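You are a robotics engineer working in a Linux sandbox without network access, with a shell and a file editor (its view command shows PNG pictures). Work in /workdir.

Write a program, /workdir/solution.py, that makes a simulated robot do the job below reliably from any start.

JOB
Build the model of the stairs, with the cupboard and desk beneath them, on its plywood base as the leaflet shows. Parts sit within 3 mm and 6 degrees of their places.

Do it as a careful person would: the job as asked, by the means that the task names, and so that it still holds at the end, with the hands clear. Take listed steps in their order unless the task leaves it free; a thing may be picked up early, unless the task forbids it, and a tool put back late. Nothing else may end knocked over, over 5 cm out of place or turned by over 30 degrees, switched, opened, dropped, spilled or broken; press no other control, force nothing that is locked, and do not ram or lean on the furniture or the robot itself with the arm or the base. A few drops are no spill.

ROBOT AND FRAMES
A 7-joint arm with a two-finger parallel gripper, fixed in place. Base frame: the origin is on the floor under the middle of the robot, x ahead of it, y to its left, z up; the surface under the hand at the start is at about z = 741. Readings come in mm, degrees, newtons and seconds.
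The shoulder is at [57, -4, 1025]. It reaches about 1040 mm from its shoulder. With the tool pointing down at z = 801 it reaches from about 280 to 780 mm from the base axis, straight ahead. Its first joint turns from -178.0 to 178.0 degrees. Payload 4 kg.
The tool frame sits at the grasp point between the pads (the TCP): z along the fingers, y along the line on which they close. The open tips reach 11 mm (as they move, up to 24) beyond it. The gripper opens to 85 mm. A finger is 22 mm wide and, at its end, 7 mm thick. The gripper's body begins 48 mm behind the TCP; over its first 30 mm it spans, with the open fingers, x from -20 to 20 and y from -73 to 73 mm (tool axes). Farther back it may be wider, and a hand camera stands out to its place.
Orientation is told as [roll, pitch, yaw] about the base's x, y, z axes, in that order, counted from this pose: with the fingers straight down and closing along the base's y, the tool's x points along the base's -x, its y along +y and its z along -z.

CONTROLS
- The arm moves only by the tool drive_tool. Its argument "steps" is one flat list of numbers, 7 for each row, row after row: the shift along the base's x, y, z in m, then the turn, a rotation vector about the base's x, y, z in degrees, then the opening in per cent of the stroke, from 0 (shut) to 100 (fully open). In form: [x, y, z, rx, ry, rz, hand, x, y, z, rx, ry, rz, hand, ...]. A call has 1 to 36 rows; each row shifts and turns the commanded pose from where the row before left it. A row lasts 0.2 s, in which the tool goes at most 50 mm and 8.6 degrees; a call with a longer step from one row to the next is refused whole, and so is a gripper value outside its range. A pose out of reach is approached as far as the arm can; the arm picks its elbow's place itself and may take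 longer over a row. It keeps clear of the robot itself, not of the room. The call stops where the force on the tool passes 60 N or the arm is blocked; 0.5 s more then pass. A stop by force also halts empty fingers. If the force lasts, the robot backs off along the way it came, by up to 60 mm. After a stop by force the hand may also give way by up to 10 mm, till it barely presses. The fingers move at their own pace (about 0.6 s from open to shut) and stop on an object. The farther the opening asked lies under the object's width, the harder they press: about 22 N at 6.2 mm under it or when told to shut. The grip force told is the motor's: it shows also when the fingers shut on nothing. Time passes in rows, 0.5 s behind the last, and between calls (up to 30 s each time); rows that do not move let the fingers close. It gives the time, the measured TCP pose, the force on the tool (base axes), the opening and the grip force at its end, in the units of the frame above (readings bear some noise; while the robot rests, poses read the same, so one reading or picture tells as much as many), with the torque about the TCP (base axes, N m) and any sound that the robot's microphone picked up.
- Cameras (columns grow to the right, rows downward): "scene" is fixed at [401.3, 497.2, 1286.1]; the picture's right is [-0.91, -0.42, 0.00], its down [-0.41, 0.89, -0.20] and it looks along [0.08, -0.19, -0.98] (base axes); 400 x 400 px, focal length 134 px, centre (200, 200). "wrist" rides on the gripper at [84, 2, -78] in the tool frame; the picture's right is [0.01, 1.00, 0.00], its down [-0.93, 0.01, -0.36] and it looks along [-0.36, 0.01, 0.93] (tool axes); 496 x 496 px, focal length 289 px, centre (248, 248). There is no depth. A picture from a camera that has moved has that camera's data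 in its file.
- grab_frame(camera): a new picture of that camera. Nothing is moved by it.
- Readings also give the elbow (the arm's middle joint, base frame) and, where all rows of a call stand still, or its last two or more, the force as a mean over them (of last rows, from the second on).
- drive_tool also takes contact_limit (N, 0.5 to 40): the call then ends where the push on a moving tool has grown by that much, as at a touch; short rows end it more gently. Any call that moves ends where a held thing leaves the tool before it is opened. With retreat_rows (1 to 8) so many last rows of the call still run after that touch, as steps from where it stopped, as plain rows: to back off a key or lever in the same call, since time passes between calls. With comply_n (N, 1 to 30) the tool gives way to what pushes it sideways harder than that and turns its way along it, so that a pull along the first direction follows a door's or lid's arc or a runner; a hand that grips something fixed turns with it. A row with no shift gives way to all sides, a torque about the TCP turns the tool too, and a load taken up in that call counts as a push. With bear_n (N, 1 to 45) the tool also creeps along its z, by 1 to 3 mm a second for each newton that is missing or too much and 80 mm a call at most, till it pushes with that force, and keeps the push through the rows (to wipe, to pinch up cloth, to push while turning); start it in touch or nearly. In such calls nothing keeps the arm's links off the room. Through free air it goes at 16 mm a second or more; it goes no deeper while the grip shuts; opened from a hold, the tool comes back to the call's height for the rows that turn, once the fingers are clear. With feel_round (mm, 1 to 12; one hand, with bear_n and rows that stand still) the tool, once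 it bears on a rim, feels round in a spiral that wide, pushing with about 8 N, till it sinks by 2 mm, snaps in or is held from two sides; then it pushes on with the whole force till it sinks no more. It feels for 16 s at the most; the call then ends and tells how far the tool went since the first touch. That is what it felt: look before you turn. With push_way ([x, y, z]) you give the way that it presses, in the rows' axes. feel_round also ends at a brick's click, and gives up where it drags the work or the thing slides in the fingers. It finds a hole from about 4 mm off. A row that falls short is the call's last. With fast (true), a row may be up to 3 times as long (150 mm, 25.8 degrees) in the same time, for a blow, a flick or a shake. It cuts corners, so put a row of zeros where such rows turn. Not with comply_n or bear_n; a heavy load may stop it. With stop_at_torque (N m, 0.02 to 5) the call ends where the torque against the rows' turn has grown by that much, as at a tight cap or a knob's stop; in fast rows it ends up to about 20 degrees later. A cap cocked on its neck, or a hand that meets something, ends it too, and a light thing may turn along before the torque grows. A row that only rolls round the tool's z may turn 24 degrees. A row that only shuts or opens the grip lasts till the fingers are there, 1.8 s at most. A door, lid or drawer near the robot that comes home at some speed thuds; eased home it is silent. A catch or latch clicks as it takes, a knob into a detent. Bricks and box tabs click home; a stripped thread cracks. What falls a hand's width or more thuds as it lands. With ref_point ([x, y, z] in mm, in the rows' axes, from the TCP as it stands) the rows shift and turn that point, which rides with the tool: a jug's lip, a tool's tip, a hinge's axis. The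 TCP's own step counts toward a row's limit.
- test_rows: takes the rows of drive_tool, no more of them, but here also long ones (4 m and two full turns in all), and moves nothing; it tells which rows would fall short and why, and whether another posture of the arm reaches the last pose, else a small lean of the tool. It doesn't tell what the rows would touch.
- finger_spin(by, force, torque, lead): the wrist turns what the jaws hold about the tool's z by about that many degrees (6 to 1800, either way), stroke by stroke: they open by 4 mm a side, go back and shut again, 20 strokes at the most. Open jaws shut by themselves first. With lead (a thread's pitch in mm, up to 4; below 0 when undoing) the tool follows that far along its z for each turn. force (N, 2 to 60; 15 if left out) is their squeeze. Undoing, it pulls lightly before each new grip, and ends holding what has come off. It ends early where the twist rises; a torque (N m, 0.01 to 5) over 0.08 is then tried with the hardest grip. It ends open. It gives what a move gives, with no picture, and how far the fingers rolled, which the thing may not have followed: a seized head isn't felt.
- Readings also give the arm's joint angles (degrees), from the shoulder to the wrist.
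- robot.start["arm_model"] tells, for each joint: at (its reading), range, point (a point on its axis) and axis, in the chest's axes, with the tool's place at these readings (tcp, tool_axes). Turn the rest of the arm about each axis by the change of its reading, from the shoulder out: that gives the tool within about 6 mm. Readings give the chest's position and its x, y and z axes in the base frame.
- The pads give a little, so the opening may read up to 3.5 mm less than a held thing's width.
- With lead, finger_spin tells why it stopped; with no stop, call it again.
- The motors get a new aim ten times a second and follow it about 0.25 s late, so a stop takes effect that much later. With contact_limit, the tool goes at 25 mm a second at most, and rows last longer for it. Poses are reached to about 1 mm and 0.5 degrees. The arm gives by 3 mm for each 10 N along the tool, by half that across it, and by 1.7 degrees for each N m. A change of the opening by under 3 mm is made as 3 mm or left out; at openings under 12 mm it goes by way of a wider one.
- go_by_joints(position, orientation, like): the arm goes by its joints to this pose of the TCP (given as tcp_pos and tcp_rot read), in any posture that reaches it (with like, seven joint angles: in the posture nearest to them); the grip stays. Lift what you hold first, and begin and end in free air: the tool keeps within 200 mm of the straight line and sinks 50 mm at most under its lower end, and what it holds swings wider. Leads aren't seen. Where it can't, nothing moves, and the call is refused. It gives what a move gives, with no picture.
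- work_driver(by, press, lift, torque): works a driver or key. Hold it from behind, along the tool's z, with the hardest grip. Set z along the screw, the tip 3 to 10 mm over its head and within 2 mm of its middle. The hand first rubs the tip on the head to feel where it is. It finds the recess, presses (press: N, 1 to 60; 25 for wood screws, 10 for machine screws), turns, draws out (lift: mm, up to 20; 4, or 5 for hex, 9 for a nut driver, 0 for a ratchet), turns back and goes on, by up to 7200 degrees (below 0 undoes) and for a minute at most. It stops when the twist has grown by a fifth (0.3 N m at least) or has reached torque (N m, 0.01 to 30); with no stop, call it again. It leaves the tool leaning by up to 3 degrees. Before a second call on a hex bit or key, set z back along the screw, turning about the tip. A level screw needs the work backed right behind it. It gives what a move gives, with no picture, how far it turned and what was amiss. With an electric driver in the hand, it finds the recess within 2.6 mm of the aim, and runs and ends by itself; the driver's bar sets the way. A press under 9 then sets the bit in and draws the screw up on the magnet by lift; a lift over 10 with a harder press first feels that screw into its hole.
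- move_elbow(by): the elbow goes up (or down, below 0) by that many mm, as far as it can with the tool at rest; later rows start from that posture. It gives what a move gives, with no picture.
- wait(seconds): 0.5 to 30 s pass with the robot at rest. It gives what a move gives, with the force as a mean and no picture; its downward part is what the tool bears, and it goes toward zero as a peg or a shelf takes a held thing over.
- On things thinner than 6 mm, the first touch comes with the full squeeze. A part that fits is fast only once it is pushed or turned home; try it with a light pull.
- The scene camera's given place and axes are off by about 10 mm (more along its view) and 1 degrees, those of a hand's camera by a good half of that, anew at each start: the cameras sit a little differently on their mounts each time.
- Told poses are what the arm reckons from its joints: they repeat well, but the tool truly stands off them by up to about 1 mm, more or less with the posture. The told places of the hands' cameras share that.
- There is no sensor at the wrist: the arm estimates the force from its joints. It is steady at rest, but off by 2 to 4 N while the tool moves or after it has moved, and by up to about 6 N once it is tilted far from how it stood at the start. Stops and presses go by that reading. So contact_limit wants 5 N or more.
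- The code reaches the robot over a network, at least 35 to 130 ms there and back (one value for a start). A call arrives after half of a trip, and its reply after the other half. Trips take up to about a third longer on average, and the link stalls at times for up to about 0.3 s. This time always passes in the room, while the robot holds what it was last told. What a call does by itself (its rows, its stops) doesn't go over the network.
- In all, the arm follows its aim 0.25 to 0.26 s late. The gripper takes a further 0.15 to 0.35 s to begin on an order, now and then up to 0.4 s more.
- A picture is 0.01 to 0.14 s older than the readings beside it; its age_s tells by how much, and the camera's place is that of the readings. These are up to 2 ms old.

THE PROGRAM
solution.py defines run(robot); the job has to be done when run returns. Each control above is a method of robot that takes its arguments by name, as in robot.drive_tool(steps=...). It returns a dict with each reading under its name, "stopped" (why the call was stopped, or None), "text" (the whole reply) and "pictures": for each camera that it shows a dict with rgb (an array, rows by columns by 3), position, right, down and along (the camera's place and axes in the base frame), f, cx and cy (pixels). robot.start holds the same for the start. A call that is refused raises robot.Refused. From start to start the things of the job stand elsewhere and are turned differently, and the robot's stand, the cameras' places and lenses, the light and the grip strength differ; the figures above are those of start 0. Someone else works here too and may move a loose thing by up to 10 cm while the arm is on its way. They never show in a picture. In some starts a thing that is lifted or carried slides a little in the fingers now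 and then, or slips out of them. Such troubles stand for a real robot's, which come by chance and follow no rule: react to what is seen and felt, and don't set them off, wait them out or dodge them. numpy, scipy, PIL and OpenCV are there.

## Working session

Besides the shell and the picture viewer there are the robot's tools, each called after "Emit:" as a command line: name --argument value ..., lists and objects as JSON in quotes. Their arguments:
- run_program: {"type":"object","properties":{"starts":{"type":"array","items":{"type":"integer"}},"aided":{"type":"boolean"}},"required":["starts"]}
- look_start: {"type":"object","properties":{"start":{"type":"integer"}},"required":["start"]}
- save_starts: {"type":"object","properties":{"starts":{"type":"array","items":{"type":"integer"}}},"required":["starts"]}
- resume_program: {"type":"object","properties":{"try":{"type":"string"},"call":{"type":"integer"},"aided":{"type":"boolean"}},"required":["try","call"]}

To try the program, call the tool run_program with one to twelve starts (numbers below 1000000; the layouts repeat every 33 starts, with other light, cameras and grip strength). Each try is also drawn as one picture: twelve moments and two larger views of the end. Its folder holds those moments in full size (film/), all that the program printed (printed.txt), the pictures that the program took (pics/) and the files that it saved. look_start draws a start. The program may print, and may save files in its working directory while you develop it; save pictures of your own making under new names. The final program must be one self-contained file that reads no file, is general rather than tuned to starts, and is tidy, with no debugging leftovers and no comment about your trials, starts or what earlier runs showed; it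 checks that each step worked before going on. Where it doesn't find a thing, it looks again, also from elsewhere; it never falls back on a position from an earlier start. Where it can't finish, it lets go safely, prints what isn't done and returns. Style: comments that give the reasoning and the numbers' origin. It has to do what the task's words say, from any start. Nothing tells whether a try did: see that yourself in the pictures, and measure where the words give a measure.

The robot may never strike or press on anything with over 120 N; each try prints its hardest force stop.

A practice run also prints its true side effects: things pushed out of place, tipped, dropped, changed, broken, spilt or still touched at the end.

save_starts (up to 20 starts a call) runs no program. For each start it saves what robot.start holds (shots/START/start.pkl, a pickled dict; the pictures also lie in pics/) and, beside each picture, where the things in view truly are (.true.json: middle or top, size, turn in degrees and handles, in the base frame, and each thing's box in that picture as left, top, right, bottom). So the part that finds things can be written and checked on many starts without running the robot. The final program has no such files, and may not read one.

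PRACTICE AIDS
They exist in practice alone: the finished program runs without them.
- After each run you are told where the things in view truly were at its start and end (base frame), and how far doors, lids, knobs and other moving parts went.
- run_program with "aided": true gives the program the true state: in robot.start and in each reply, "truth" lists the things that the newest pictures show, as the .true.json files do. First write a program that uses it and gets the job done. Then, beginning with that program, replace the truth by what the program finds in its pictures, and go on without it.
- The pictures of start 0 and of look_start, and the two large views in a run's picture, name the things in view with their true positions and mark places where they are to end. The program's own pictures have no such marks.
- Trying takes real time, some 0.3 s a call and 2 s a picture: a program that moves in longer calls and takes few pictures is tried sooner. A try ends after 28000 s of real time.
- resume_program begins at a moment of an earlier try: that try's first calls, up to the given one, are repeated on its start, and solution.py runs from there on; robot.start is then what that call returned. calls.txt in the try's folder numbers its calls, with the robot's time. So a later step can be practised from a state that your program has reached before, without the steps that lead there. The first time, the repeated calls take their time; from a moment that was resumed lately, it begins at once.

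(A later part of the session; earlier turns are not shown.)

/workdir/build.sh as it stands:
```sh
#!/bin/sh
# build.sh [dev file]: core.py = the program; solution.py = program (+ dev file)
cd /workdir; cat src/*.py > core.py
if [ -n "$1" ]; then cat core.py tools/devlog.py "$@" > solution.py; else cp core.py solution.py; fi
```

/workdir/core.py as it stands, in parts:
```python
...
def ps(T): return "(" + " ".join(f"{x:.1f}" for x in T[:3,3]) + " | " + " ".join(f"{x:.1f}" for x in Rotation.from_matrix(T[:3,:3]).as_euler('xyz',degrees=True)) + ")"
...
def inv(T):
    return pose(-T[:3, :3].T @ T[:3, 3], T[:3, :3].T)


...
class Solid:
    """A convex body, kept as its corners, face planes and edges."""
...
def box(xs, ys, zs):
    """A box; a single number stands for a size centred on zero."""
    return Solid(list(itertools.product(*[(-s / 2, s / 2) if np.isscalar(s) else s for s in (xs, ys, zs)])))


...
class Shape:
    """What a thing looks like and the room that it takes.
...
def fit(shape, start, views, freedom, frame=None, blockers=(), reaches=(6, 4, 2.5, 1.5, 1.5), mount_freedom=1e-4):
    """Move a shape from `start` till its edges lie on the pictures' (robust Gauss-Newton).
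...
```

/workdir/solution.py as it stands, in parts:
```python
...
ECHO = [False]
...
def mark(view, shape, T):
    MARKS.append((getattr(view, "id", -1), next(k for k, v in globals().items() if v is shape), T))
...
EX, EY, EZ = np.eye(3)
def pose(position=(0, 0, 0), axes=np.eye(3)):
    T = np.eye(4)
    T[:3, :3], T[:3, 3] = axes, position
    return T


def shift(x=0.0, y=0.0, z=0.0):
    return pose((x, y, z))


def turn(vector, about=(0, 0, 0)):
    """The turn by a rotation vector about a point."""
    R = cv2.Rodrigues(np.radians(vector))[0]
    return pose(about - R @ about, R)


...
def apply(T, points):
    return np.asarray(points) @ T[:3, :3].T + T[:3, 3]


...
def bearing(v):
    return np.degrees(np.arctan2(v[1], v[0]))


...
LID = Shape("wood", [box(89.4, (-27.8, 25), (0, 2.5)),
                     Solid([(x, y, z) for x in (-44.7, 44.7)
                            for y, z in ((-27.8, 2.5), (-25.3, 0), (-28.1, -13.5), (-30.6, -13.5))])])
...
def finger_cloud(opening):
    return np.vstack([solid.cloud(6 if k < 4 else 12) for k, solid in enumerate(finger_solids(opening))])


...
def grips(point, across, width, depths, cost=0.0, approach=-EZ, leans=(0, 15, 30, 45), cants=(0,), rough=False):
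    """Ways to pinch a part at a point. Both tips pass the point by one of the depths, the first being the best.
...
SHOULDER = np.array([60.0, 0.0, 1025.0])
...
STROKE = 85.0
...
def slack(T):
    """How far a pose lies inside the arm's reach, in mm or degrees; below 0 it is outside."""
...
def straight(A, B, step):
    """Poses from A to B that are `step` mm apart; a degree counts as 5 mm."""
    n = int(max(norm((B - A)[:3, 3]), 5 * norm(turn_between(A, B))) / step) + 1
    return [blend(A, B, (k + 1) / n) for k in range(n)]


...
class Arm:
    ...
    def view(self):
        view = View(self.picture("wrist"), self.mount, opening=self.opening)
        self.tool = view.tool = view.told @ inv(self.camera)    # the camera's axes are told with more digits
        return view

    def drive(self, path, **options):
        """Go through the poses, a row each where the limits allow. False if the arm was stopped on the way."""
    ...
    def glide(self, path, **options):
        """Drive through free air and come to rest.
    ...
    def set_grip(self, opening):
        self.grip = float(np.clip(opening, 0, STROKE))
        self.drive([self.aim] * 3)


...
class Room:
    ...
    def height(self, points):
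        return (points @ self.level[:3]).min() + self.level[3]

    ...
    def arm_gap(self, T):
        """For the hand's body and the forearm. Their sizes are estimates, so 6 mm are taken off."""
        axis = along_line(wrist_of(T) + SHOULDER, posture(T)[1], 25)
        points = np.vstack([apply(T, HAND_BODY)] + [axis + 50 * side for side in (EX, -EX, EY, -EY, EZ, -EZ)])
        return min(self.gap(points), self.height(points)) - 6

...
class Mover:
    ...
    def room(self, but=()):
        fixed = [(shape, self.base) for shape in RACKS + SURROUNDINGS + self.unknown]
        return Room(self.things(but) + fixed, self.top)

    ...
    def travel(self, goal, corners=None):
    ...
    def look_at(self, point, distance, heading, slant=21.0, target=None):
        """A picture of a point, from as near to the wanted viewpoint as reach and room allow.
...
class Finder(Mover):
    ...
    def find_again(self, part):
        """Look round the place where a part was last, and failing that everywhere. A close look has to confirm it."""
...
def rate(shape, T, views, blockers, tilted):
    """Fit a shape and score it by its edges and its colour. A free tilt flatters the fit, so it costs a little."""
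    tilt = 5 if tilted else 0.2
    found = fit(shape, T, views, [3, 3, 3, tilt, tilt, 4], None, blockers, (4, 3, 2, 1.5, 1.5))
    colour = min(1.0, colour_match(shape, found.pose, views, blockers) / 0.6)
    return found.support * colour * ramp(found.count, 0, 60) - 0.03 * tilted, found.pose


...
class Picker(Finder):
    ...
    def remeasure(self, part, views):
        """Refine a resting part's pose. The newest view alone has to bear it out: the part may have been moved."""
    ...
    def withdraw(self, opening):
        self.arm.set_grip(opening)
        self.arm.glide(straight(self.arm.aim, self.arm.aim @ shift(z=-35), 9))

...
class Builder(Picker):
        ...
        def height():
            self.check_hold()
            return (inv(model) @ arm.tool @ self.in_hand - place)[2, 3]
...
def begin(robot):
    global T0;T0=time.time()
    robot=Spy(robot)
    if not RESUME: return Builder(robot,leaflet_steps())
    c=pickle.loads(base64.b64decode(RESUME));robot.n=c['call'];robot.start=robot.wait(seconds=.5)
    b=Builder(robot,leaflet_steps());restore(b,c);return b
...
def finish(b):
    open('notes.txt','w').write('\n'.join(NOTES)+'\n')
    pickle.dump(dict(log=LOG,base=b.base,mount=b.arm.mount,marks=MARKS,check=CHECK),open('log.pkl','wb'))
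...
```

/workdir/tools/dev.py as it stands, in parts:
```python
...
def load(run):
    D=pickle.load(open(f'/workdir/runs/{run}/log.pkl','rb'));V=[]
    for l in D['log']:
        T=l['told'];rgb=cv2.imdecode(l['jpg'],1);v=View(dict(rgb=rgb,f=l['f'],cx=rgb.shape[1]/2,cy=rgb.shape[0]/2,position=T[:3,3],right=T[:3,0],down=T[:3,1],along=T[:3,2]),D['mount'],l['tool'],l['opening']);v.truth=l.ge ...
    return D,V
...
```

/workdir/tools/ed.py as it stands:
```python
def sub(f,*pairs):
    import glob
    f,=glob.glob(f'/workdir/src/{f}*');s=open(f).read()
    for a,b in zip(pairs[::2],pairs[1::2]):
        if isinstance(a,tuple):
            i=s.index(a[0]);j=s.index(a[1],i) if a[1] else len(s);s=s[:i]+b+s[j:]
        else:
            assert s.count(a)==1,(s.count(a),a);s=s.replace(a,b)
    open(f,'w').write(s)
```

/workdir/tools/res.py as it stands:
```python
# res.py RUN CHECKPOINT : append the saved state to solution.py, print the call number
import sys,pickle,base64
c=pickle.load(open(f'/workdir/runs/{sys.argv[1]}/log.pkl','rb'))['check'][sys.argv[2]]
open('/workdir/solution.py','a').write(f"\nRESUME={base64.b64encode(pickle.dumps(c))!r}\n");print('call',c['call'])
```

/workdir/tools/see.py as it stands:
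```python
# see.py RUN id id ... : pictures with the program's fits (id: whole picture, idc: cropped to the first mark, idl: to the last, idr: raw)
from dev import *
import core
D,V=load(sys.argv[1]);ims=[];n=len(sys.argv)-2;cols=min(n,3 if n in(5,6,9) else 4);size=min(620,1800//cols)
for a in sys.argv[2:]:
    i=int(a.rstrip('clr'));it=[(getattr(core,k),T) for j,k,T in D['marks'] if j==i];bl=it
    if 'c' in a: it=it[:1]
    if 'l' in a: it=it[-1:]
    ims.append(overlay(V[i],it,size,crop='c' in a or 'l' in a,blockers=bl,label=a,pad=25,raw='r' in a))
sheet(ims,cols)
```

```bash
cd /workdir; sed -n '/ held 73 /,/does not go in/p' runs/013_start10/notes.txt | grep -vE '^ (sight|hover|aim|decoy)' | cut -c1-185 | head -30; echo;  sed -n '/checkpoint 18 /,/checkpoint 19/p' runs/013_start9/notes.txt | grep -vE '^ (sight|hover|aim|at|shut)' | cut -c1-150 | head -34;  sed -n '/checkpoint 18 /,/checkpoint 19/p' runs/013_start7/notes.txt | grep -vE '^ (sight|hover|aim|at|shut)' | cut -c1-150 | head -14; cd tools; python3 see.py 013_start10 63c 65c 75 76 77 79 80 81
```

```text
 held 73 0.50 86 (-0.2 -0.9 3.1 | -2.7 -0.6 0.5) 54.00 TRUE [-0.7  0.5 -0.5] foot -3.9 tilt 10
 down (-0.4 -1.1 11.3 | 0.4 -0.1 0.4) [-0.2 -0.8  0.6] True
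  [214] drive_tool the tool went since the first touch: [-2.1, -1.9, -1.5]
 felt (0.2 -3.5 9.3 | 0.1 -0.2 -0.5) [ 1.1 -1.1  6.1] False
 held 74 0.46 87 (-0.4 -0.3 0.1 | 0.1 -0.4 0.2) 54.00 TRUE [-0.5  0.6 -0.3] foot -3.8 tilt 8
 down (1.4 0.6 11.0 | 0.2 0.1 -0.3) [ 0.9 -2.5  0.4] True
  [219] drive_tool the tool went since the first touch: [3.4, -0.5, -6.5] / stopped in row 2: it sank and bears again, or is held from two sides; the commanded pose is now the measured 
 felt (3.2 3.3 4.0 | -0.5 -0.3 0.0) [ 1.2 -1.1  1.1] True
 held 75 0.42 87 (0.0 0.1 -0.7 | -0.1 0.2 0.3) 54.00 TRUE [-0.6  0.  -1.5] foot -5.5 tilt 8
 down (0.9 1.4 -2.8 | -0.0 0.0 0.2) [-0.7 -3.4  1.5] True
INSPECT desk lid 0.47 (-0.8 -0.8 1.4 | 0.1 -1.5 -0.1) TRUE [-1.1 -1.8 -5.4] foot -12.4 tilt 16
== checkpoint 4 call 227 t 609.10 real 688
pick wall string 1.72 0.00 0.96 0.76 22 28 (32.0 0.0 107.9 | 180.0 0.0 180.0)
 remeasure 77 0.68 0.68 263 0.96 (-214.7 -19.9 -15.0 | 0.1 -0.0 -90.0)
 remeasure 78 0.68 0.69 182 0.94 (-215.0 -20.0 -14.9 | 0.1 0.0 -89.9)
 at (-0.6 0.1 -0.0 | -0.3 -0.1 0.1) [ 1.4 -1.2  0.3]
 shut 12.00 (0.2 0.2 -0.8 | 0.0 0.1 0.1) [ 1.1 -1.2  1.1] 52.30
 held 79 0.67 123 (-0.1 -0.1 0.4 | 0.1 -0.3 -0.2) 12.00 TRUE [-0.1 -0.1  0.3] foot 0.8 tilt 0
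TROUBLE the arm does not get to its place
 held 80 0.67 114 (-0.5 -0.2 -4.1 | 0.0 1.1 -0.1) 12.00 TRUE [-0.  -0.2  0.1] foot 0.5 tilt 2
 down (0.5 -0.2 0.4 | 0.1 0.1 0.2) [-1.  -1.5  0.7] True
 hunt [81, 82, 83] 0.70 (-215.0 -19.0 2.5 | -0.0 0.0 -90.0)
 hunt [84, 85, 86] 0.69 (-215.1 -18.7 2.8 | -0.1 0.1 -90.1)
pick wall string 1.70 0.00 0.94 0.76 22 28 (32.0 0.0 107.9 | 180.0 0.0 180.0)
 remeasure 87 0.66 0.66 262 0.96 (-214.7 -19.1 -15.1 | 0.1 -0.1 -90.0)
 remeasure 88 0.66 0.68 183 0.94 (-215.0 -19.0 -15.0 | 0.1 0.0 -90.0)
 at (-0.0 0.3 -0.5 | -0.1 -0.2 0.2) [ 0.5 -0.5  1.6]
 shut 12.00 (0.0 0.2 -0.3 | -0.1 -0.2 -0.3) [ 0.5 -0.5  2. ] 51.80
 held 89 0.70 120 (-0.2 -0.1 0.3 | 0.1 0.3 -0.1) 12.00 TRUE [0.1 0.8 0.7] foot 1.0 tilt 0
 held 90 0.61 121 (-0.0 -0.2 0.3 | 0.1 0.2 -0.1) 12.00 TRUE [-0.8  0.1 -0. ] foot 0.3 tilt 0

== checkpoint 18 call 378 t 766.90 real 845
stopover 6.64 0 (301.0 -10.0 -1.2 | -37.8 27.2 -19.5)
pick handrail 3.73 0.00 1.11 2.62 26 16 (0.0 -17.9 0.0 | 90.0 33.0 180.0)
 remeasure 126 0.63 0.63 208 0.96 (-14.7 -165.3 -0.4 | -90.2 0.0 -50.5)
 decoy 0.45 0.61
 remeasure 127 0.68 0.72 181 0.98 (-14.2 -165.1 -0.4 | -90.2 0.0 -50.4)
 held 128 0.78 92 (-0.0 -0.8 0.2 | -0.0 0.2 -0.2) 10.10 
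 held 129 0.79 91 (0.0 -0.6 0.3 | 0.0 0.2 -0.0) 10.10 
 down (-0.4 0.8 0.1 | -0.4 -0.1 0.0) [-0.2  0.   1. ] True
pick handrail 2.91 0.75 1.20 0.96 28 28 (-6.4 0.0 15.9 | 180.0 15.0 180.0)
 remeasure 130 0.34 0.35 237 0.36 (300.7 -9.8 -2.7 | -0.0 32.8 -2.8)
TROUBLE the handrail is not where it was
 hunt [131, 132, 133] 0.59 (299.6 -21.0 15.1 | 2.3 33.0 -1.6)
 hunt [134, 135, 136] 0.63 (299.7 -20.7 15.8 | 0.8 32.8 -2.4)
pick handrail 2.34 0.00 1.58 0.76 28 28 (0.0 0.0 13.9 | 180.0 0.0 180.0)
 remeasure 137 0.59 0.59 237 0.97 (299.8 -21.1 -2.8 | 0.4 33.1 -2.7)
 decoy 0.46 0.57
 remeasure 138 0.62 0.66 177 0.99 (300.0 -21.1 -3.0 | 0.2 33.0 -2.8)
 held 139 0.80 108 (-2.3 -0.5 2.5 | 0.1 2.2 -0.2) 12.10 
TROUBLE there is no free way for the arm
 held 140 0.78 108 (-0.0 0.0 -0.0 | 0.0 -0.2 0.0) 12.10 
 down (-0.3 0.1 0.7 | -0.1 0.5 0.2) [0.4 0.  0.5] True
 hunt [141, 142, 143] 0.61 (299.4 -21.3 15.5 | 0.8 32.9 -2.8)
 hunt [144, 145, 146] 0.61 (299.3 -21.5 15.4 | 0.2 32.9 -3.2)
pick handrail 2.36 0.00 1.60 0.76 28 28 (0.0 0.0 13.9 | 180.0 0.0 180.0)
 remeasure 147 0.60 0.60 237 0.97 (299.7 -21.7 -2.8 | -0.3 33.2 -3.5)
 decoy 0.47 0.58
 remeasure 148 0.63 0.68 176 0.98 (299.9 -21.4 -2.4 | -0.5 33.0 -3.5)
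 held 149 0.78 108 (-2.2 -0.6 2.6 | -0.0 2.3 -0.2) 12.10 
TROUBLE there is no free way for the arm
 held 150 0.79 108 (-0.1 0.0 0.0 | 0.0 -0.1 -0.0) 12.10 
 down (-0.2 -0.2 0.4 | -0.1 0.2 -0.2) [ 0.6 -1.2  0.4] True
 hunt [151, 152, 153] 0.61 (298.9 -21.1 15.2 | 4.1 32.8 -1.0)
 hunt [154, 155, 156] 0.61 (299.0 -20.8 15.7 | 0.1 32.9 -3.2)
== checkpoint 18 call 453 t 957.80 real 960
stopover 10.53 0 (301.0 -40.0 -1.2 | -40.9 26.2 -20.9)
pick handrail 5.38 0.75 1.81 2.82 26 16 (5.4 -19.9 3.5 | -99.5 -31.8 17.7)
 remeasure 156 0.78 0.78 227 0.98 (-1.2 -183.5 0.2 | -90.0 0.2 -42.4)
 decoy 0.55 0.76
 remeasure 157 0.76 0.74 157 0.97 (-1.7 -183.0 0.3 | -89.9 0.1 -42.2)
 held 158 0.78 93 (0.2 0.2 0.8 | -0.0 0.1 -0.1) 10.00 TRUE [ 0.5 -0.7  1.2] foot 1.4 tilt 90
 held 159 0.77 88 (0.1 -0.1 0.0 | 0.0 0.4 0.0) 10.00 TRUE [ 0.   0.1 -0.2] foot -88.2 tilt 47
 down (-0.4 -1.3 0.1 | 0.4 -0.2 -0.3) [ 0.4  1.6 -1.1] True
pick handrail 2.19 0.00 1.49 0.70 28 28 (0.0 0.0 13.9 | 180.0 0.0 180.0)
 remeasure 160 0.33 0.33 235 0.39 (302.7 -38.1 -3.1 | 0.0 32.9 1.5)
TROUBLE the handrail is not where it was
  [472] move_elbow 
 hunt [161, 162, 163] 0.70 (302.2 -48.8 15.6 | -0.9 33.0 1.0)
```

View /workdir/v/a.png

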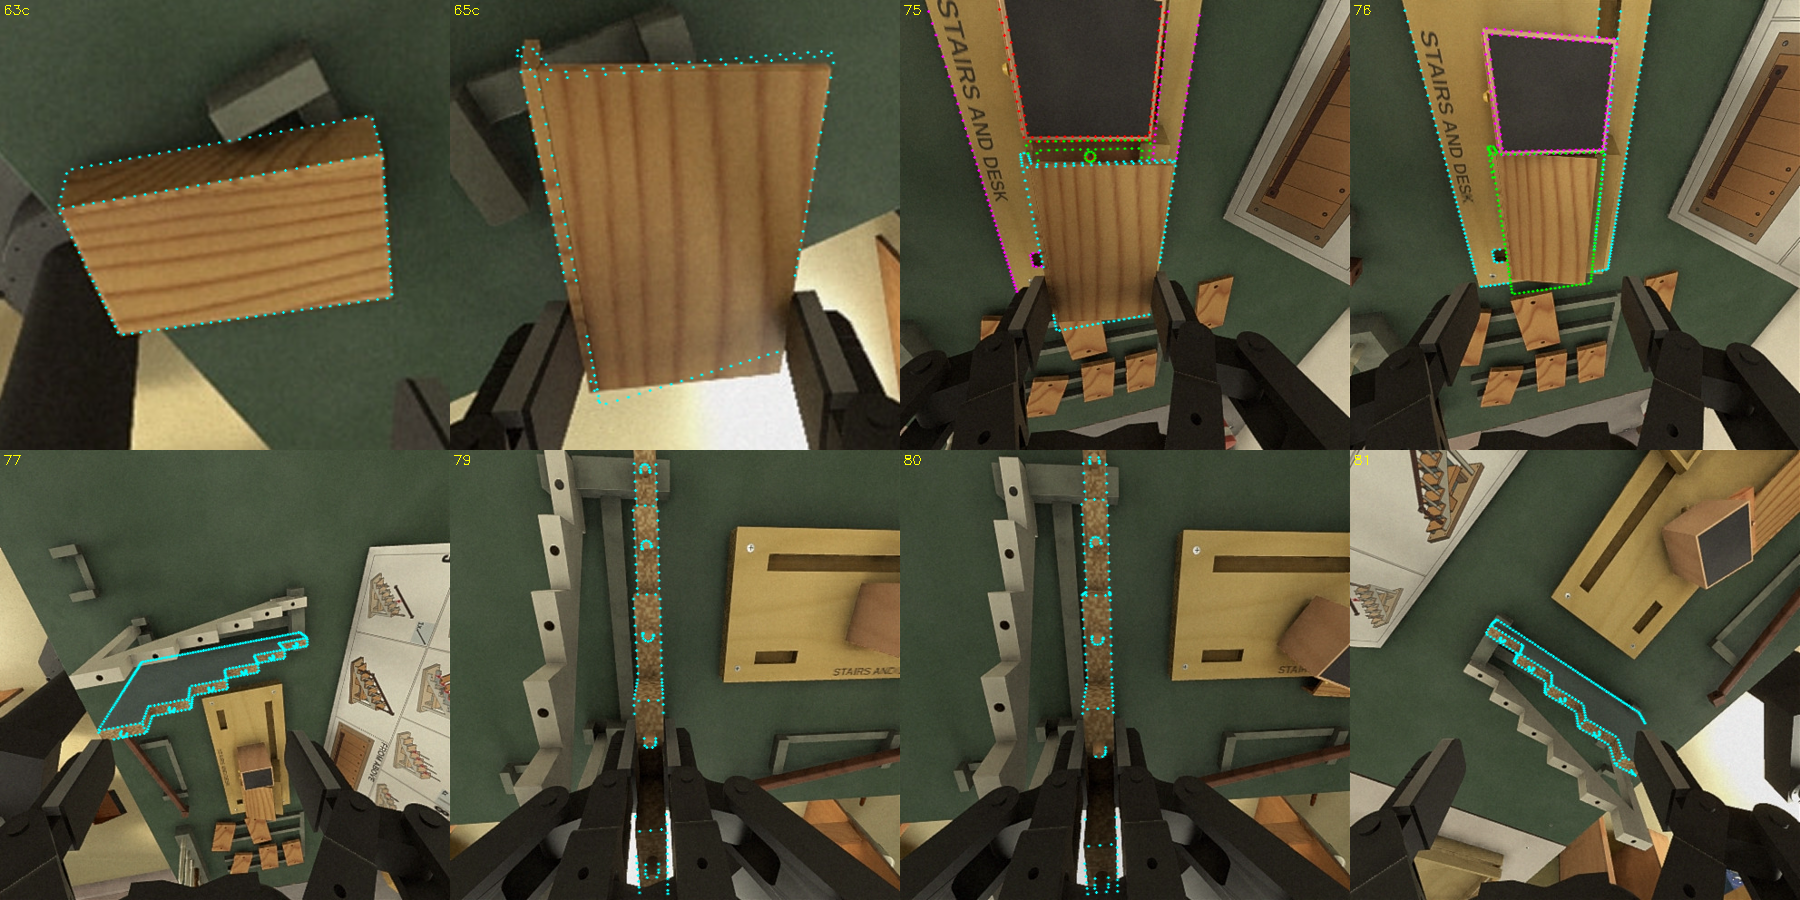

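```bash
cd /workdir; tail -32 runs/013_start8/notes.txt | grep -E 'stopover|held|hunt|remeas|down|slide' | cut -c1-170; cd tools; python3 see.py 013_start8 42c 43c 44c 45c 101c 102c 126c 127c
```

```text
 remeasure 110 0.66 0.67 72 0.93 (-352.5 -61.1 -15.4 | 179.6 -0.3 79.8)
 hunt [111, 112, 113] 0.85 (-370.8 -56.6 3.0 | 180.0 0.0 75.5)
 hunt [114, 115, 116] 0.83 (-370.9 -56.4 2.8 | -180.0 -0.0 75.5)
slide True 2 (-370.9 -56.4 2.8 | -180.0 -0.0 75.5) (-375.9 -75.8 2.5 | 180.0 0.0 75.5) (-355.8 -0.4 27.6 | 172.2 6.3 -104.9)
 remeasure 117 0.93 0.93 128 0.99 (-370.8 -56.5 -15.3 | -179.8 -0.2 75.5)
 hunt [118, 119, 120] 0.85 (-376.0 -75.9 2.4 | 179.8 0.1 75.0)
 hunt [121, 122, 123] 0.85 (-376.2 -75.8 3.0 | -180.0 -0.0 75.0)
stopover 18.89 0 (-479.7 -163.8 26.7 | -60.0 90.0 0.0)
 remeasure 124 0.91 0.91 152 0.99 (-376.3 -75.6 -15.0 | -180.0 0.0 75.0)
 remeasure 125 0.90 0.90 144 0.99 (-376.2 -74.9 -15.0 | -179.9 -0.0 75.0)
 held 126 0.57 111 (-9.9 0.8 7.0 | -0.4 -0.4 0.1) 52.00 TRUE [ 1.4  0.3 17.6] foot 10.9 tilt 167
 held 127 0.64 111 (-0.6 0.1 0.1 | 0.1 -0.1 0.2) 52.00 TRUE [-17.5   5.   -1.8] foot -2.1 tilt 90
 down (-0.8 0.4 -1.8 | 0.0 -0.1 0.0) [ 1.5 -0.9  1.3] True
```

View /workdir/v/a.png

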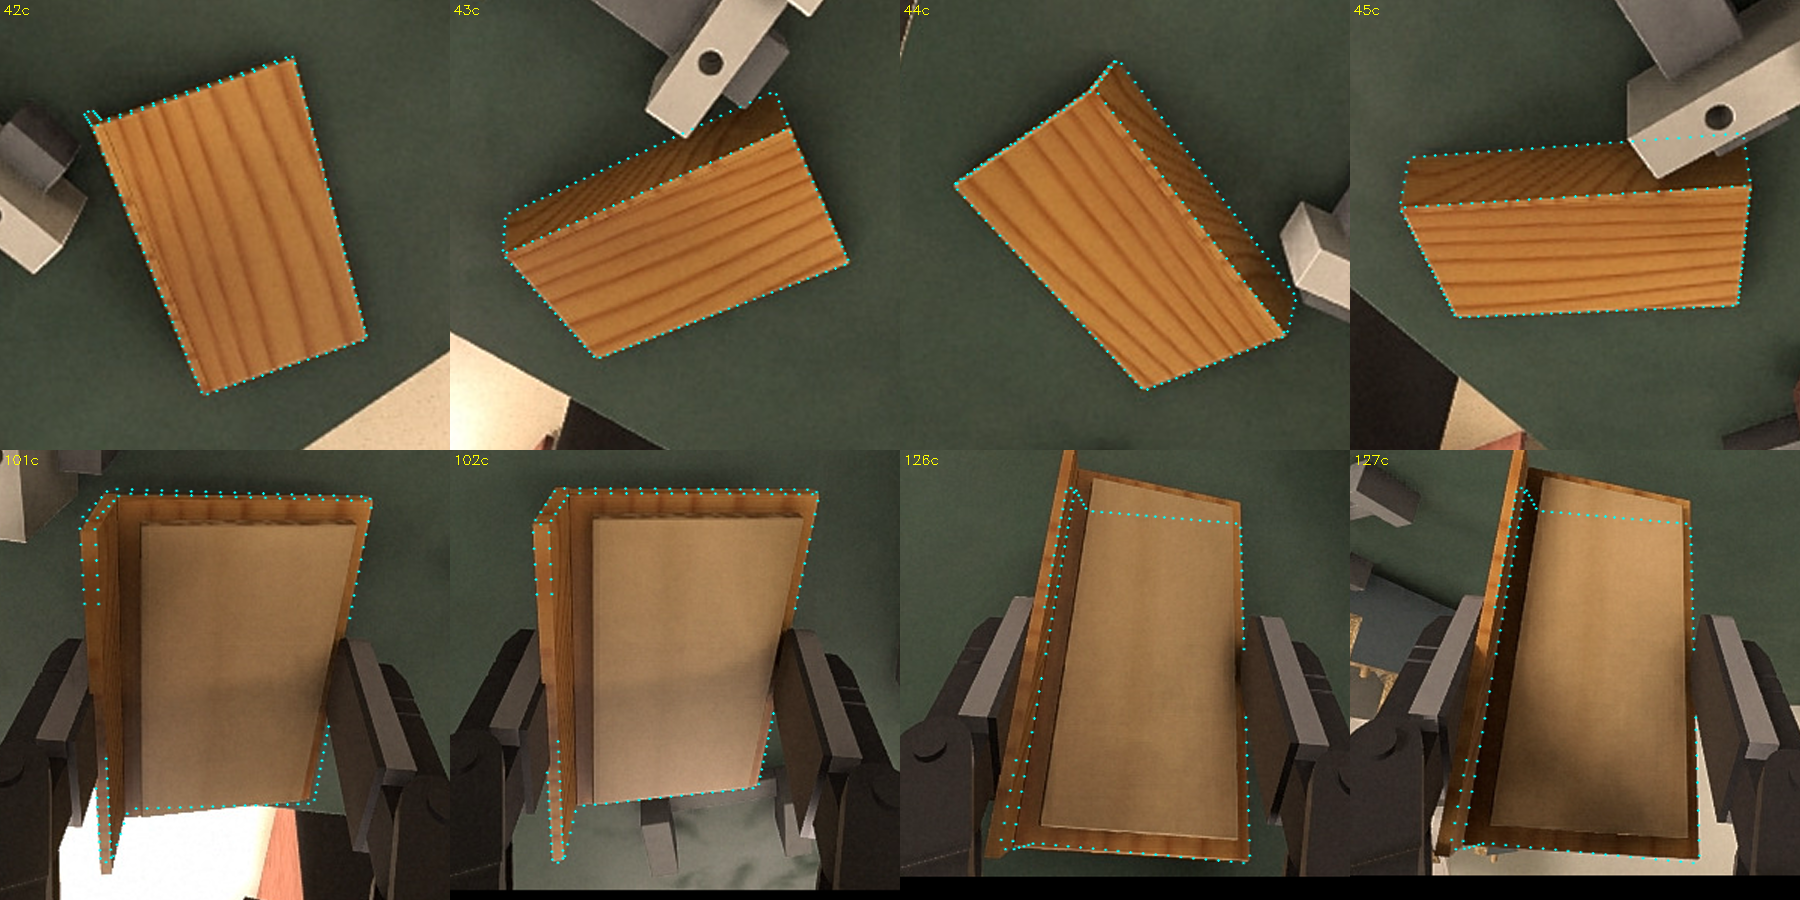

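```bash
cd /workdir/tools; python3 - <<'E'
from dev import *
D,V=load('013_start8')
def mk(p):
    px,y0,y1,pz,ly,lz,fy,by,th=p
    return Shape("wood",[box(89.4,(fy,by),(0,th)),box(2*px,(y0,y1),(-pz,0)),Solid([(x,y,z) for x in(-44.7,44.7) for y,z in((fy,th),(fy+2.5,0),(ly+2.46,lz-.43),(ly,lz))])],spacing=2)
M={j:T for j,n,T in D['marks'] if n=='LID'}
G=[[114,115,116,117],[121,122,123,124,125],[42,43,44,45,46],[66,67,68,69,70]]
def sc(p):
    s=mk(p);return np.mean([fit(s,M[g[-1]],[V[i] for i in g],[2,2,2,2,2,2],reaches=(2.5,1.5,1.5,1.5)).support for g in G])
p=np.array([40.5,-20.8,20.8,3,-30.6,-13.3,-27.8,25,2.5]);best=sc(p)
for step in(.6,.3,.3):
    for k in range(len(p)):
        for s in(-step,step):
            while True:
                q=p.copy();q[k]+=s;v=sc(q)
                if v>best+.001: p,best=q,v
                else: break
    print(p,best)
for g in G: print(ps(inv(D['base'])@fit(mk(p),M[g[-1]],[V[i] for i in g],[2,2,2,2,2,2],reaches=(2.5,1.5,1.5,1.5)).pose))
E
```

```text
[ 40.5 -20.8  20.8   3.  -30.6 -13.3 -27.8  25.    2.5] 0.8302867252968923
[ 40.8 -21.1  20.8   3.  -30.6 -13.3 -27.8  25.    2.2] 0.8413315437362328
[ 40.8 -21.1  20.8   3.  -30.6 -13.3 -27.8  25.    2.2] 0.8413315437362328
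(-370.7 -56.5 -15.2 | -179.9 -0.0 75.5)
(-376.2 -75.0 -15.0 | -180.0 -0.0 75.0)
(-183.9 -178.8 -10.3 | -11.7 0.1 -118.5)
(-192.1 -173.3 -10.3 | -11.7 0.1 -128.0)
```

```bash
cd /workdir/tools; python3 - <<'E'
from ed import sub
sub('20_',('LID = Shape','WALL_STRING = '),
'''LID = Shape("wood", [box(89.4, (-27.8, 25), (0, 2.5)), box(82, 42, (-3, 0)),      # top, plug and splayed lip
                     Solid([(x, y, z) for x in (-44.7, 44.7)
                            for y, z in ((-27.8, 2.5), (-25.7, 0), (-28.1, -13.4), (-30.6, -13))])])
''')
sub('25_','LID_LIES = -13.6 * EX              # on a flat top the lid lies on its lip and its back edge','LID_LIES = -12.0 * EX              # on a flat top the lid lies on its lip and its plug')
E
cat > e4.py <<'E'
def run(robot):
    b=begin(robot);a=b.arm;p=b.parts[3];ECHO[0]=False
    try:
        for phi,bb,ask,lean in VAR:
            a.grip=STROKE
            try:
                c=apply(p.pose,LID.centre);views=[b.look_at(c,180,bearing(c-SHOULDER)+s,35) for s in(-50,50)];b.remeasure(p,views[:1]);b.remeasure(p,views)
            except Trouble: b.find_again(p)
            R=turn(-phi*EX);ac=R[:3,1];ap=-R[:3,2];w=53+abs(phi)/3
            best=None
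            for g in grips(np.array([0,25,0])-ac*w/2,ac,w,[bb],0,ap,(lean,)):
                T=p.pose@g.pose;s=min(slack(T),b.room([p]).arm_gap(T)*3)
                if best is None or s>best[0]: best=s,g
            g=best[1];tool=p.pose@g.pose;a.grip=72;b.travel(tool@shift(z=-30));a.drive(straight(a.aim,tool,5),contact_limit=8)
            h=b.room().height(apply(tool,finger_cloud(w)))
            a.set_grip(ask);s=f'phi {phi} b {bb} ask {ask} lean {lean} floor {h:.1f} | shut {a.opening} rise {(a.tool-tool)[2,3]:.1f} F {a.force[2]:.0f} grip {a.robot.last["finger_force"]}'
            up=shift(z=12)@tool;a.glide(straight(a.aim,up,6));s+=f' | lifted {a.opening}'
            a.drive([shift(x=d)@up for d in(25,0,-25,0)*3]);s+=f' shaken {a.opening} {a.robot.last["finger_force"]}'
            v=a.view();sc,T=max((rate(LID,a.tool@turn(c*EX,(0,0,20))@shift(z=z)@inv(g.pose),[v],[],True) for c in(-12,-6,0,6,12) for z in(0,3,6)),key=lambda x:x[0]);mark(v,LID,T)
            print(s,v.id,f'{sc:.2f}',ps(inv(a.tool@inv(g.pose))@T))
            a.drive(straight(a.aim,tool,3),contact_limit=6);b.withdraw(72)
    except Exception: print(traceback.format_exc())
    finish(b)
E
cd ..; ./build.sh tools/e4.py; echo 'VAR=[(0,.6,0,0),(0,.6,50,0),(0,1.5,0,0),(-3,1.5,0,0),(-3,1.5,50.5,0),(-6,1.8,0,0),(-6,1.8,51,0),(-13.3,2,54.5,0),(-13.3,4,54.5,0),(-13.3,4,0,0),(0,1,0,30),(-3,1.5,0,30),(-3,1.5,50.5,30)]' >> solution.py; python3 tools/res.py 013_start8 3
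```

```text
call 100
```

Emit:
resume_program --try "013_start8" --call 100

```text
start 8: the program ran to its end; ended at 729 s after 216 calls; force stops 0; side effects: none; picture: runs/014_start8/film.png
truly, at the start (base frame, mm): model cupboard middle [355.0, 405.0, 769.0], turned -22.0 degrees; model desk leg middle [463.0, 335.0, 768.0], turned -51.0 degrees; model desk well middle [510.0, 581.0, 748.0], turned -7.0 degrees; model desk lid middle [361.0, 592.0, 744.0], turned 58.0 degrees; wall string middle [526.0, 445.0, 826.0], turned 14.0 degrees; open string middle [539.0, 392.0, 823.0], turned 14.0 degrees; stair tread middle [564.0, -65.0, 754.0], turned 18.0 degrees; newel post middle [501.0, -135.0, 800.0], turned -76.0 degrees; stair tread middle [606.0, -177.0, 754.0], turned 18.0 degrees; baluster middle [491.0, -94.0, 794.0], turned -76.0 degrees; stair tread middle [660.0, -55.0, 754.0], turned 18.0 degrees; baluster middle [481.0, -49.0, 794.0], turned -76.0 degrees; stair tread middle [686.0, -180.0, 754.0], turned 27.0 degrees; baluster middle [520.0, -212.0, 794.0], turned -76.0 degrees; stair tread middle [726.0, -6.0, 754.0], turned 33.0 degrees; baluster middle [529.0, -251.0, 794.0], turned -76.0 degrees
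truly, at the end (base frame, mm): model cupboard middle [608.0, 193.0, 787.0], turned -77.0 degrees; model desk leg middle [629.0, 101.0, 778.0], turned -76.0 degrees; model desk well middle [621.0, 135.0, 806.0], turned -77.0 degrees; model desk lid middle [441.0, 559.0, 744.0], turned 60.0 degrees; wall string middle [526.0, 445.0, 826.0], turned 14.0 degrees; open string middle [539.0, 392.0, 823.0], turned 14.0 degrees; stair tread middle [564.0, -65.0, 754.0], turned 18.0 degrees; newel post middle [501.0, -135.0, 800.0], turned -76.0 degrees; stair tread middle [606.0, -177.0, 754.0], turned 18.0 degrees; baluster middle [491.0, -94.0, 794.0], turned -76.0 degrees; stair tread middle [660.0, -55.0, 754.0], turned 18.0 degrees; baluster middle [481.0, -49.0, 794.0], turned -76.0 degrees; stair tread middle [686.0, -180.0, 754.0], turned 27.0 degrees; baluster middle [520.0, -212.0, 794.0], turned -76.0 degrees; stair tread middle [726.0, -6.0, 754.0], turned 33.0 degrees; baluster middle [529.0, -251.0, 794.0], turned -76.0 degrees
phi 0 b 0.6 ask 0 lean 0 floor 0.3 | shut 52.7 rise 0.6 F 2 grip 82.0 | lifted 52.7 shaken 52.7 81.7 2 0.84 (0.1 -0.1 -0.1 | 1.1 0.0 -0.0)
phi 0 b 0.6 ask 50 lean 0 floor 0.2 | shut 53.0 rise -0.0 F 1 grip 23.8 | lifted 53.0 shaken 53.0 22.6 5 0.84 (-0.4 -0.0 0.2 | -0.1 0.3 0.2)
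phi 0 b 1.5 ask 0 lean 0 floor -0.4 | shut 52.7 rise 1.6 F 5 grip 79.4 | lifted 52.7 shaken 0.0 47.7 8 -0.03 (-0.3 -0.8 -3.4 | -6.2 0.8 0.3)
phi -3 b 1.5 ask 0 lean 0 floor -0.2 | shut 53.0 rise 3.1 F 3 grip 81.4 | lifted 52.7 shaken 52.7 76.0 17 0.85 (0.0 -0.7 -3.5 | 4.5 0.0 -0.0)
phi -3 b 1.5 ask 50.5 lean 0 floor -0.1 | shut 53.7 rise 0.5 F 2 grip 29.3 | lifted 53.7 shaken 53.7 29.0 20 0.85 (0.1 -0.3 -0.7 | 1.1 -0.2 -0.0)
phi -6 b 1.8 ask 0 lean 0 floor -0.1 | shut 53.0 rise 4.5 F 5 grip 80.2 | lifted 52.7 shaken 52.7 76.4 23 0.85 (0.4 -0.8 -4.1 | 7.1 -0.1 -0.1)
phi -6 b 1.8 ask 51 lean 0 floor -0.0 | shut 54.1 rise 2.0 F 4 grip 29.5 | lifted 53.7 shaken 53.7 26.3 32 0.86 (-0.2 -0.7 -2.4 | 3.9 -0.1 0.0)
phi -13.3 b 2 ask 54.5 lean 0 floor -0.9 | shut 56.1 rise 3.6 F 4 grip 18.3 | lifted 63.2 shaken 54.7 0.1 35 0.24 (1.1 0.5 0.8 | -4.4 -1.1 0.5)
phi -13.3 b 4 ask 54.5 lean 0 floor -3.3 | shut 56.4 rise 5.0 F 8 grip 16.4 | lifted 54.1 shaken 54.1 3.4 44 0.85 (-0.2 -1.0 -6.3 | 11.8 -0.0 -0.0)
phi -13.3 b 4 ask 0 lean 0 floor -3.3 | shut 54.4 rise 9.8 F 13 grip 83.6 | lifted 53.0 shaken 0.0 74.1 47 0.11 (0.5 0.7 -6.1 | 4.7 -0.9 0.4)
phi 0 b 1 ask 0 lean 30 floor -0.1 | shut 53.0 rise -0.0 F 3 grip 82.6 | lifted 53.0 shaken 0.0 12.5 56 0.13 (1.8 -0.1 -4.2 | 6.2 -1.7 1.6)
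Traceback (most recent call last):
  File "solution.py", line 1874, in run
    g=best[1];tool=p.pose@g.pose;a.grip=72;b.travel(tool@shift(z=-30));a.drive(straight(a.aim,tool,5),contact_limit=8)
                                           ~~~~~~~~^^^^^^^^^^^^^^^^^^^
  File "solution.py", line 1037, in travel
    raise Trouble("there is no free way for the arm")
<run_path>.Trouble: there is no free way for the arm
```

```bash
cd /workdir; ls; ls src tools runs; wc -l src/*; cat build.sh
```

```text
build.sh
core.py
data
pics
runs
shots
solution.py
src
start0
tools
v
runs:
003_start0
004_start1
005_start1
006_start0
006_start15
007_start2
008_start2
009_start2
010_start0
010_start1
010_start12
010_start6
011_start1
011_start12
011_start3
011_start4
011_start5
011_start6
012_start3
012_start4
012_start7
012_start9
013_start10
013_start7
013_start8
013_start9
014_start8

src:
05_dev.py
10_geometry.py
20_models.py
25_plan.py
30_vision.py
40_search.py
50_arm.py
60_bench.py
70_finder.py
80_hands.py
90_builder.py

tools:
ba.py
col.py
dev.py
devlog.py
e1.py
e2.py
e3.py
e4.py
ed.py
geo.py
land.py
m1.py
m2.py
m3.py
m4.py
m5.py
m6.py
m7.py
mont.py
mosaic.py
pfit.py
racks.py
res.py
see.py
show.py
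sm.py
st.py
t1.py
t10.py
t11.py
t12.py
t13.py
t14.py
t2.py
t3.py
t4.py
t5.py
t6.py
t7.py
t8.py
t9.py
top.py
xlib.py
   16 src/05_dev.py
  228 src/10_geometry.py
  125 src/20_models.py
  136 src/25_plan.py
  206 src/30_vision.py
   84 src/40_search.py
  130 src/50_arm.py
  167 src/60_bench.py
  217 src/70_finder.py
  339 src/80_hands.py
  168 src/90_builder.py
 1816 total
#!/bin/sh
# build.sh [dev file]: core.py = the program; solution.py = program (+ dev file)
cd /workdir; cat src/*.py > core.py
if [ -n "$1" ]; then cat core.py tools/devlog.py "$@" > solution.py; else cp core.py solution.py; fi
```

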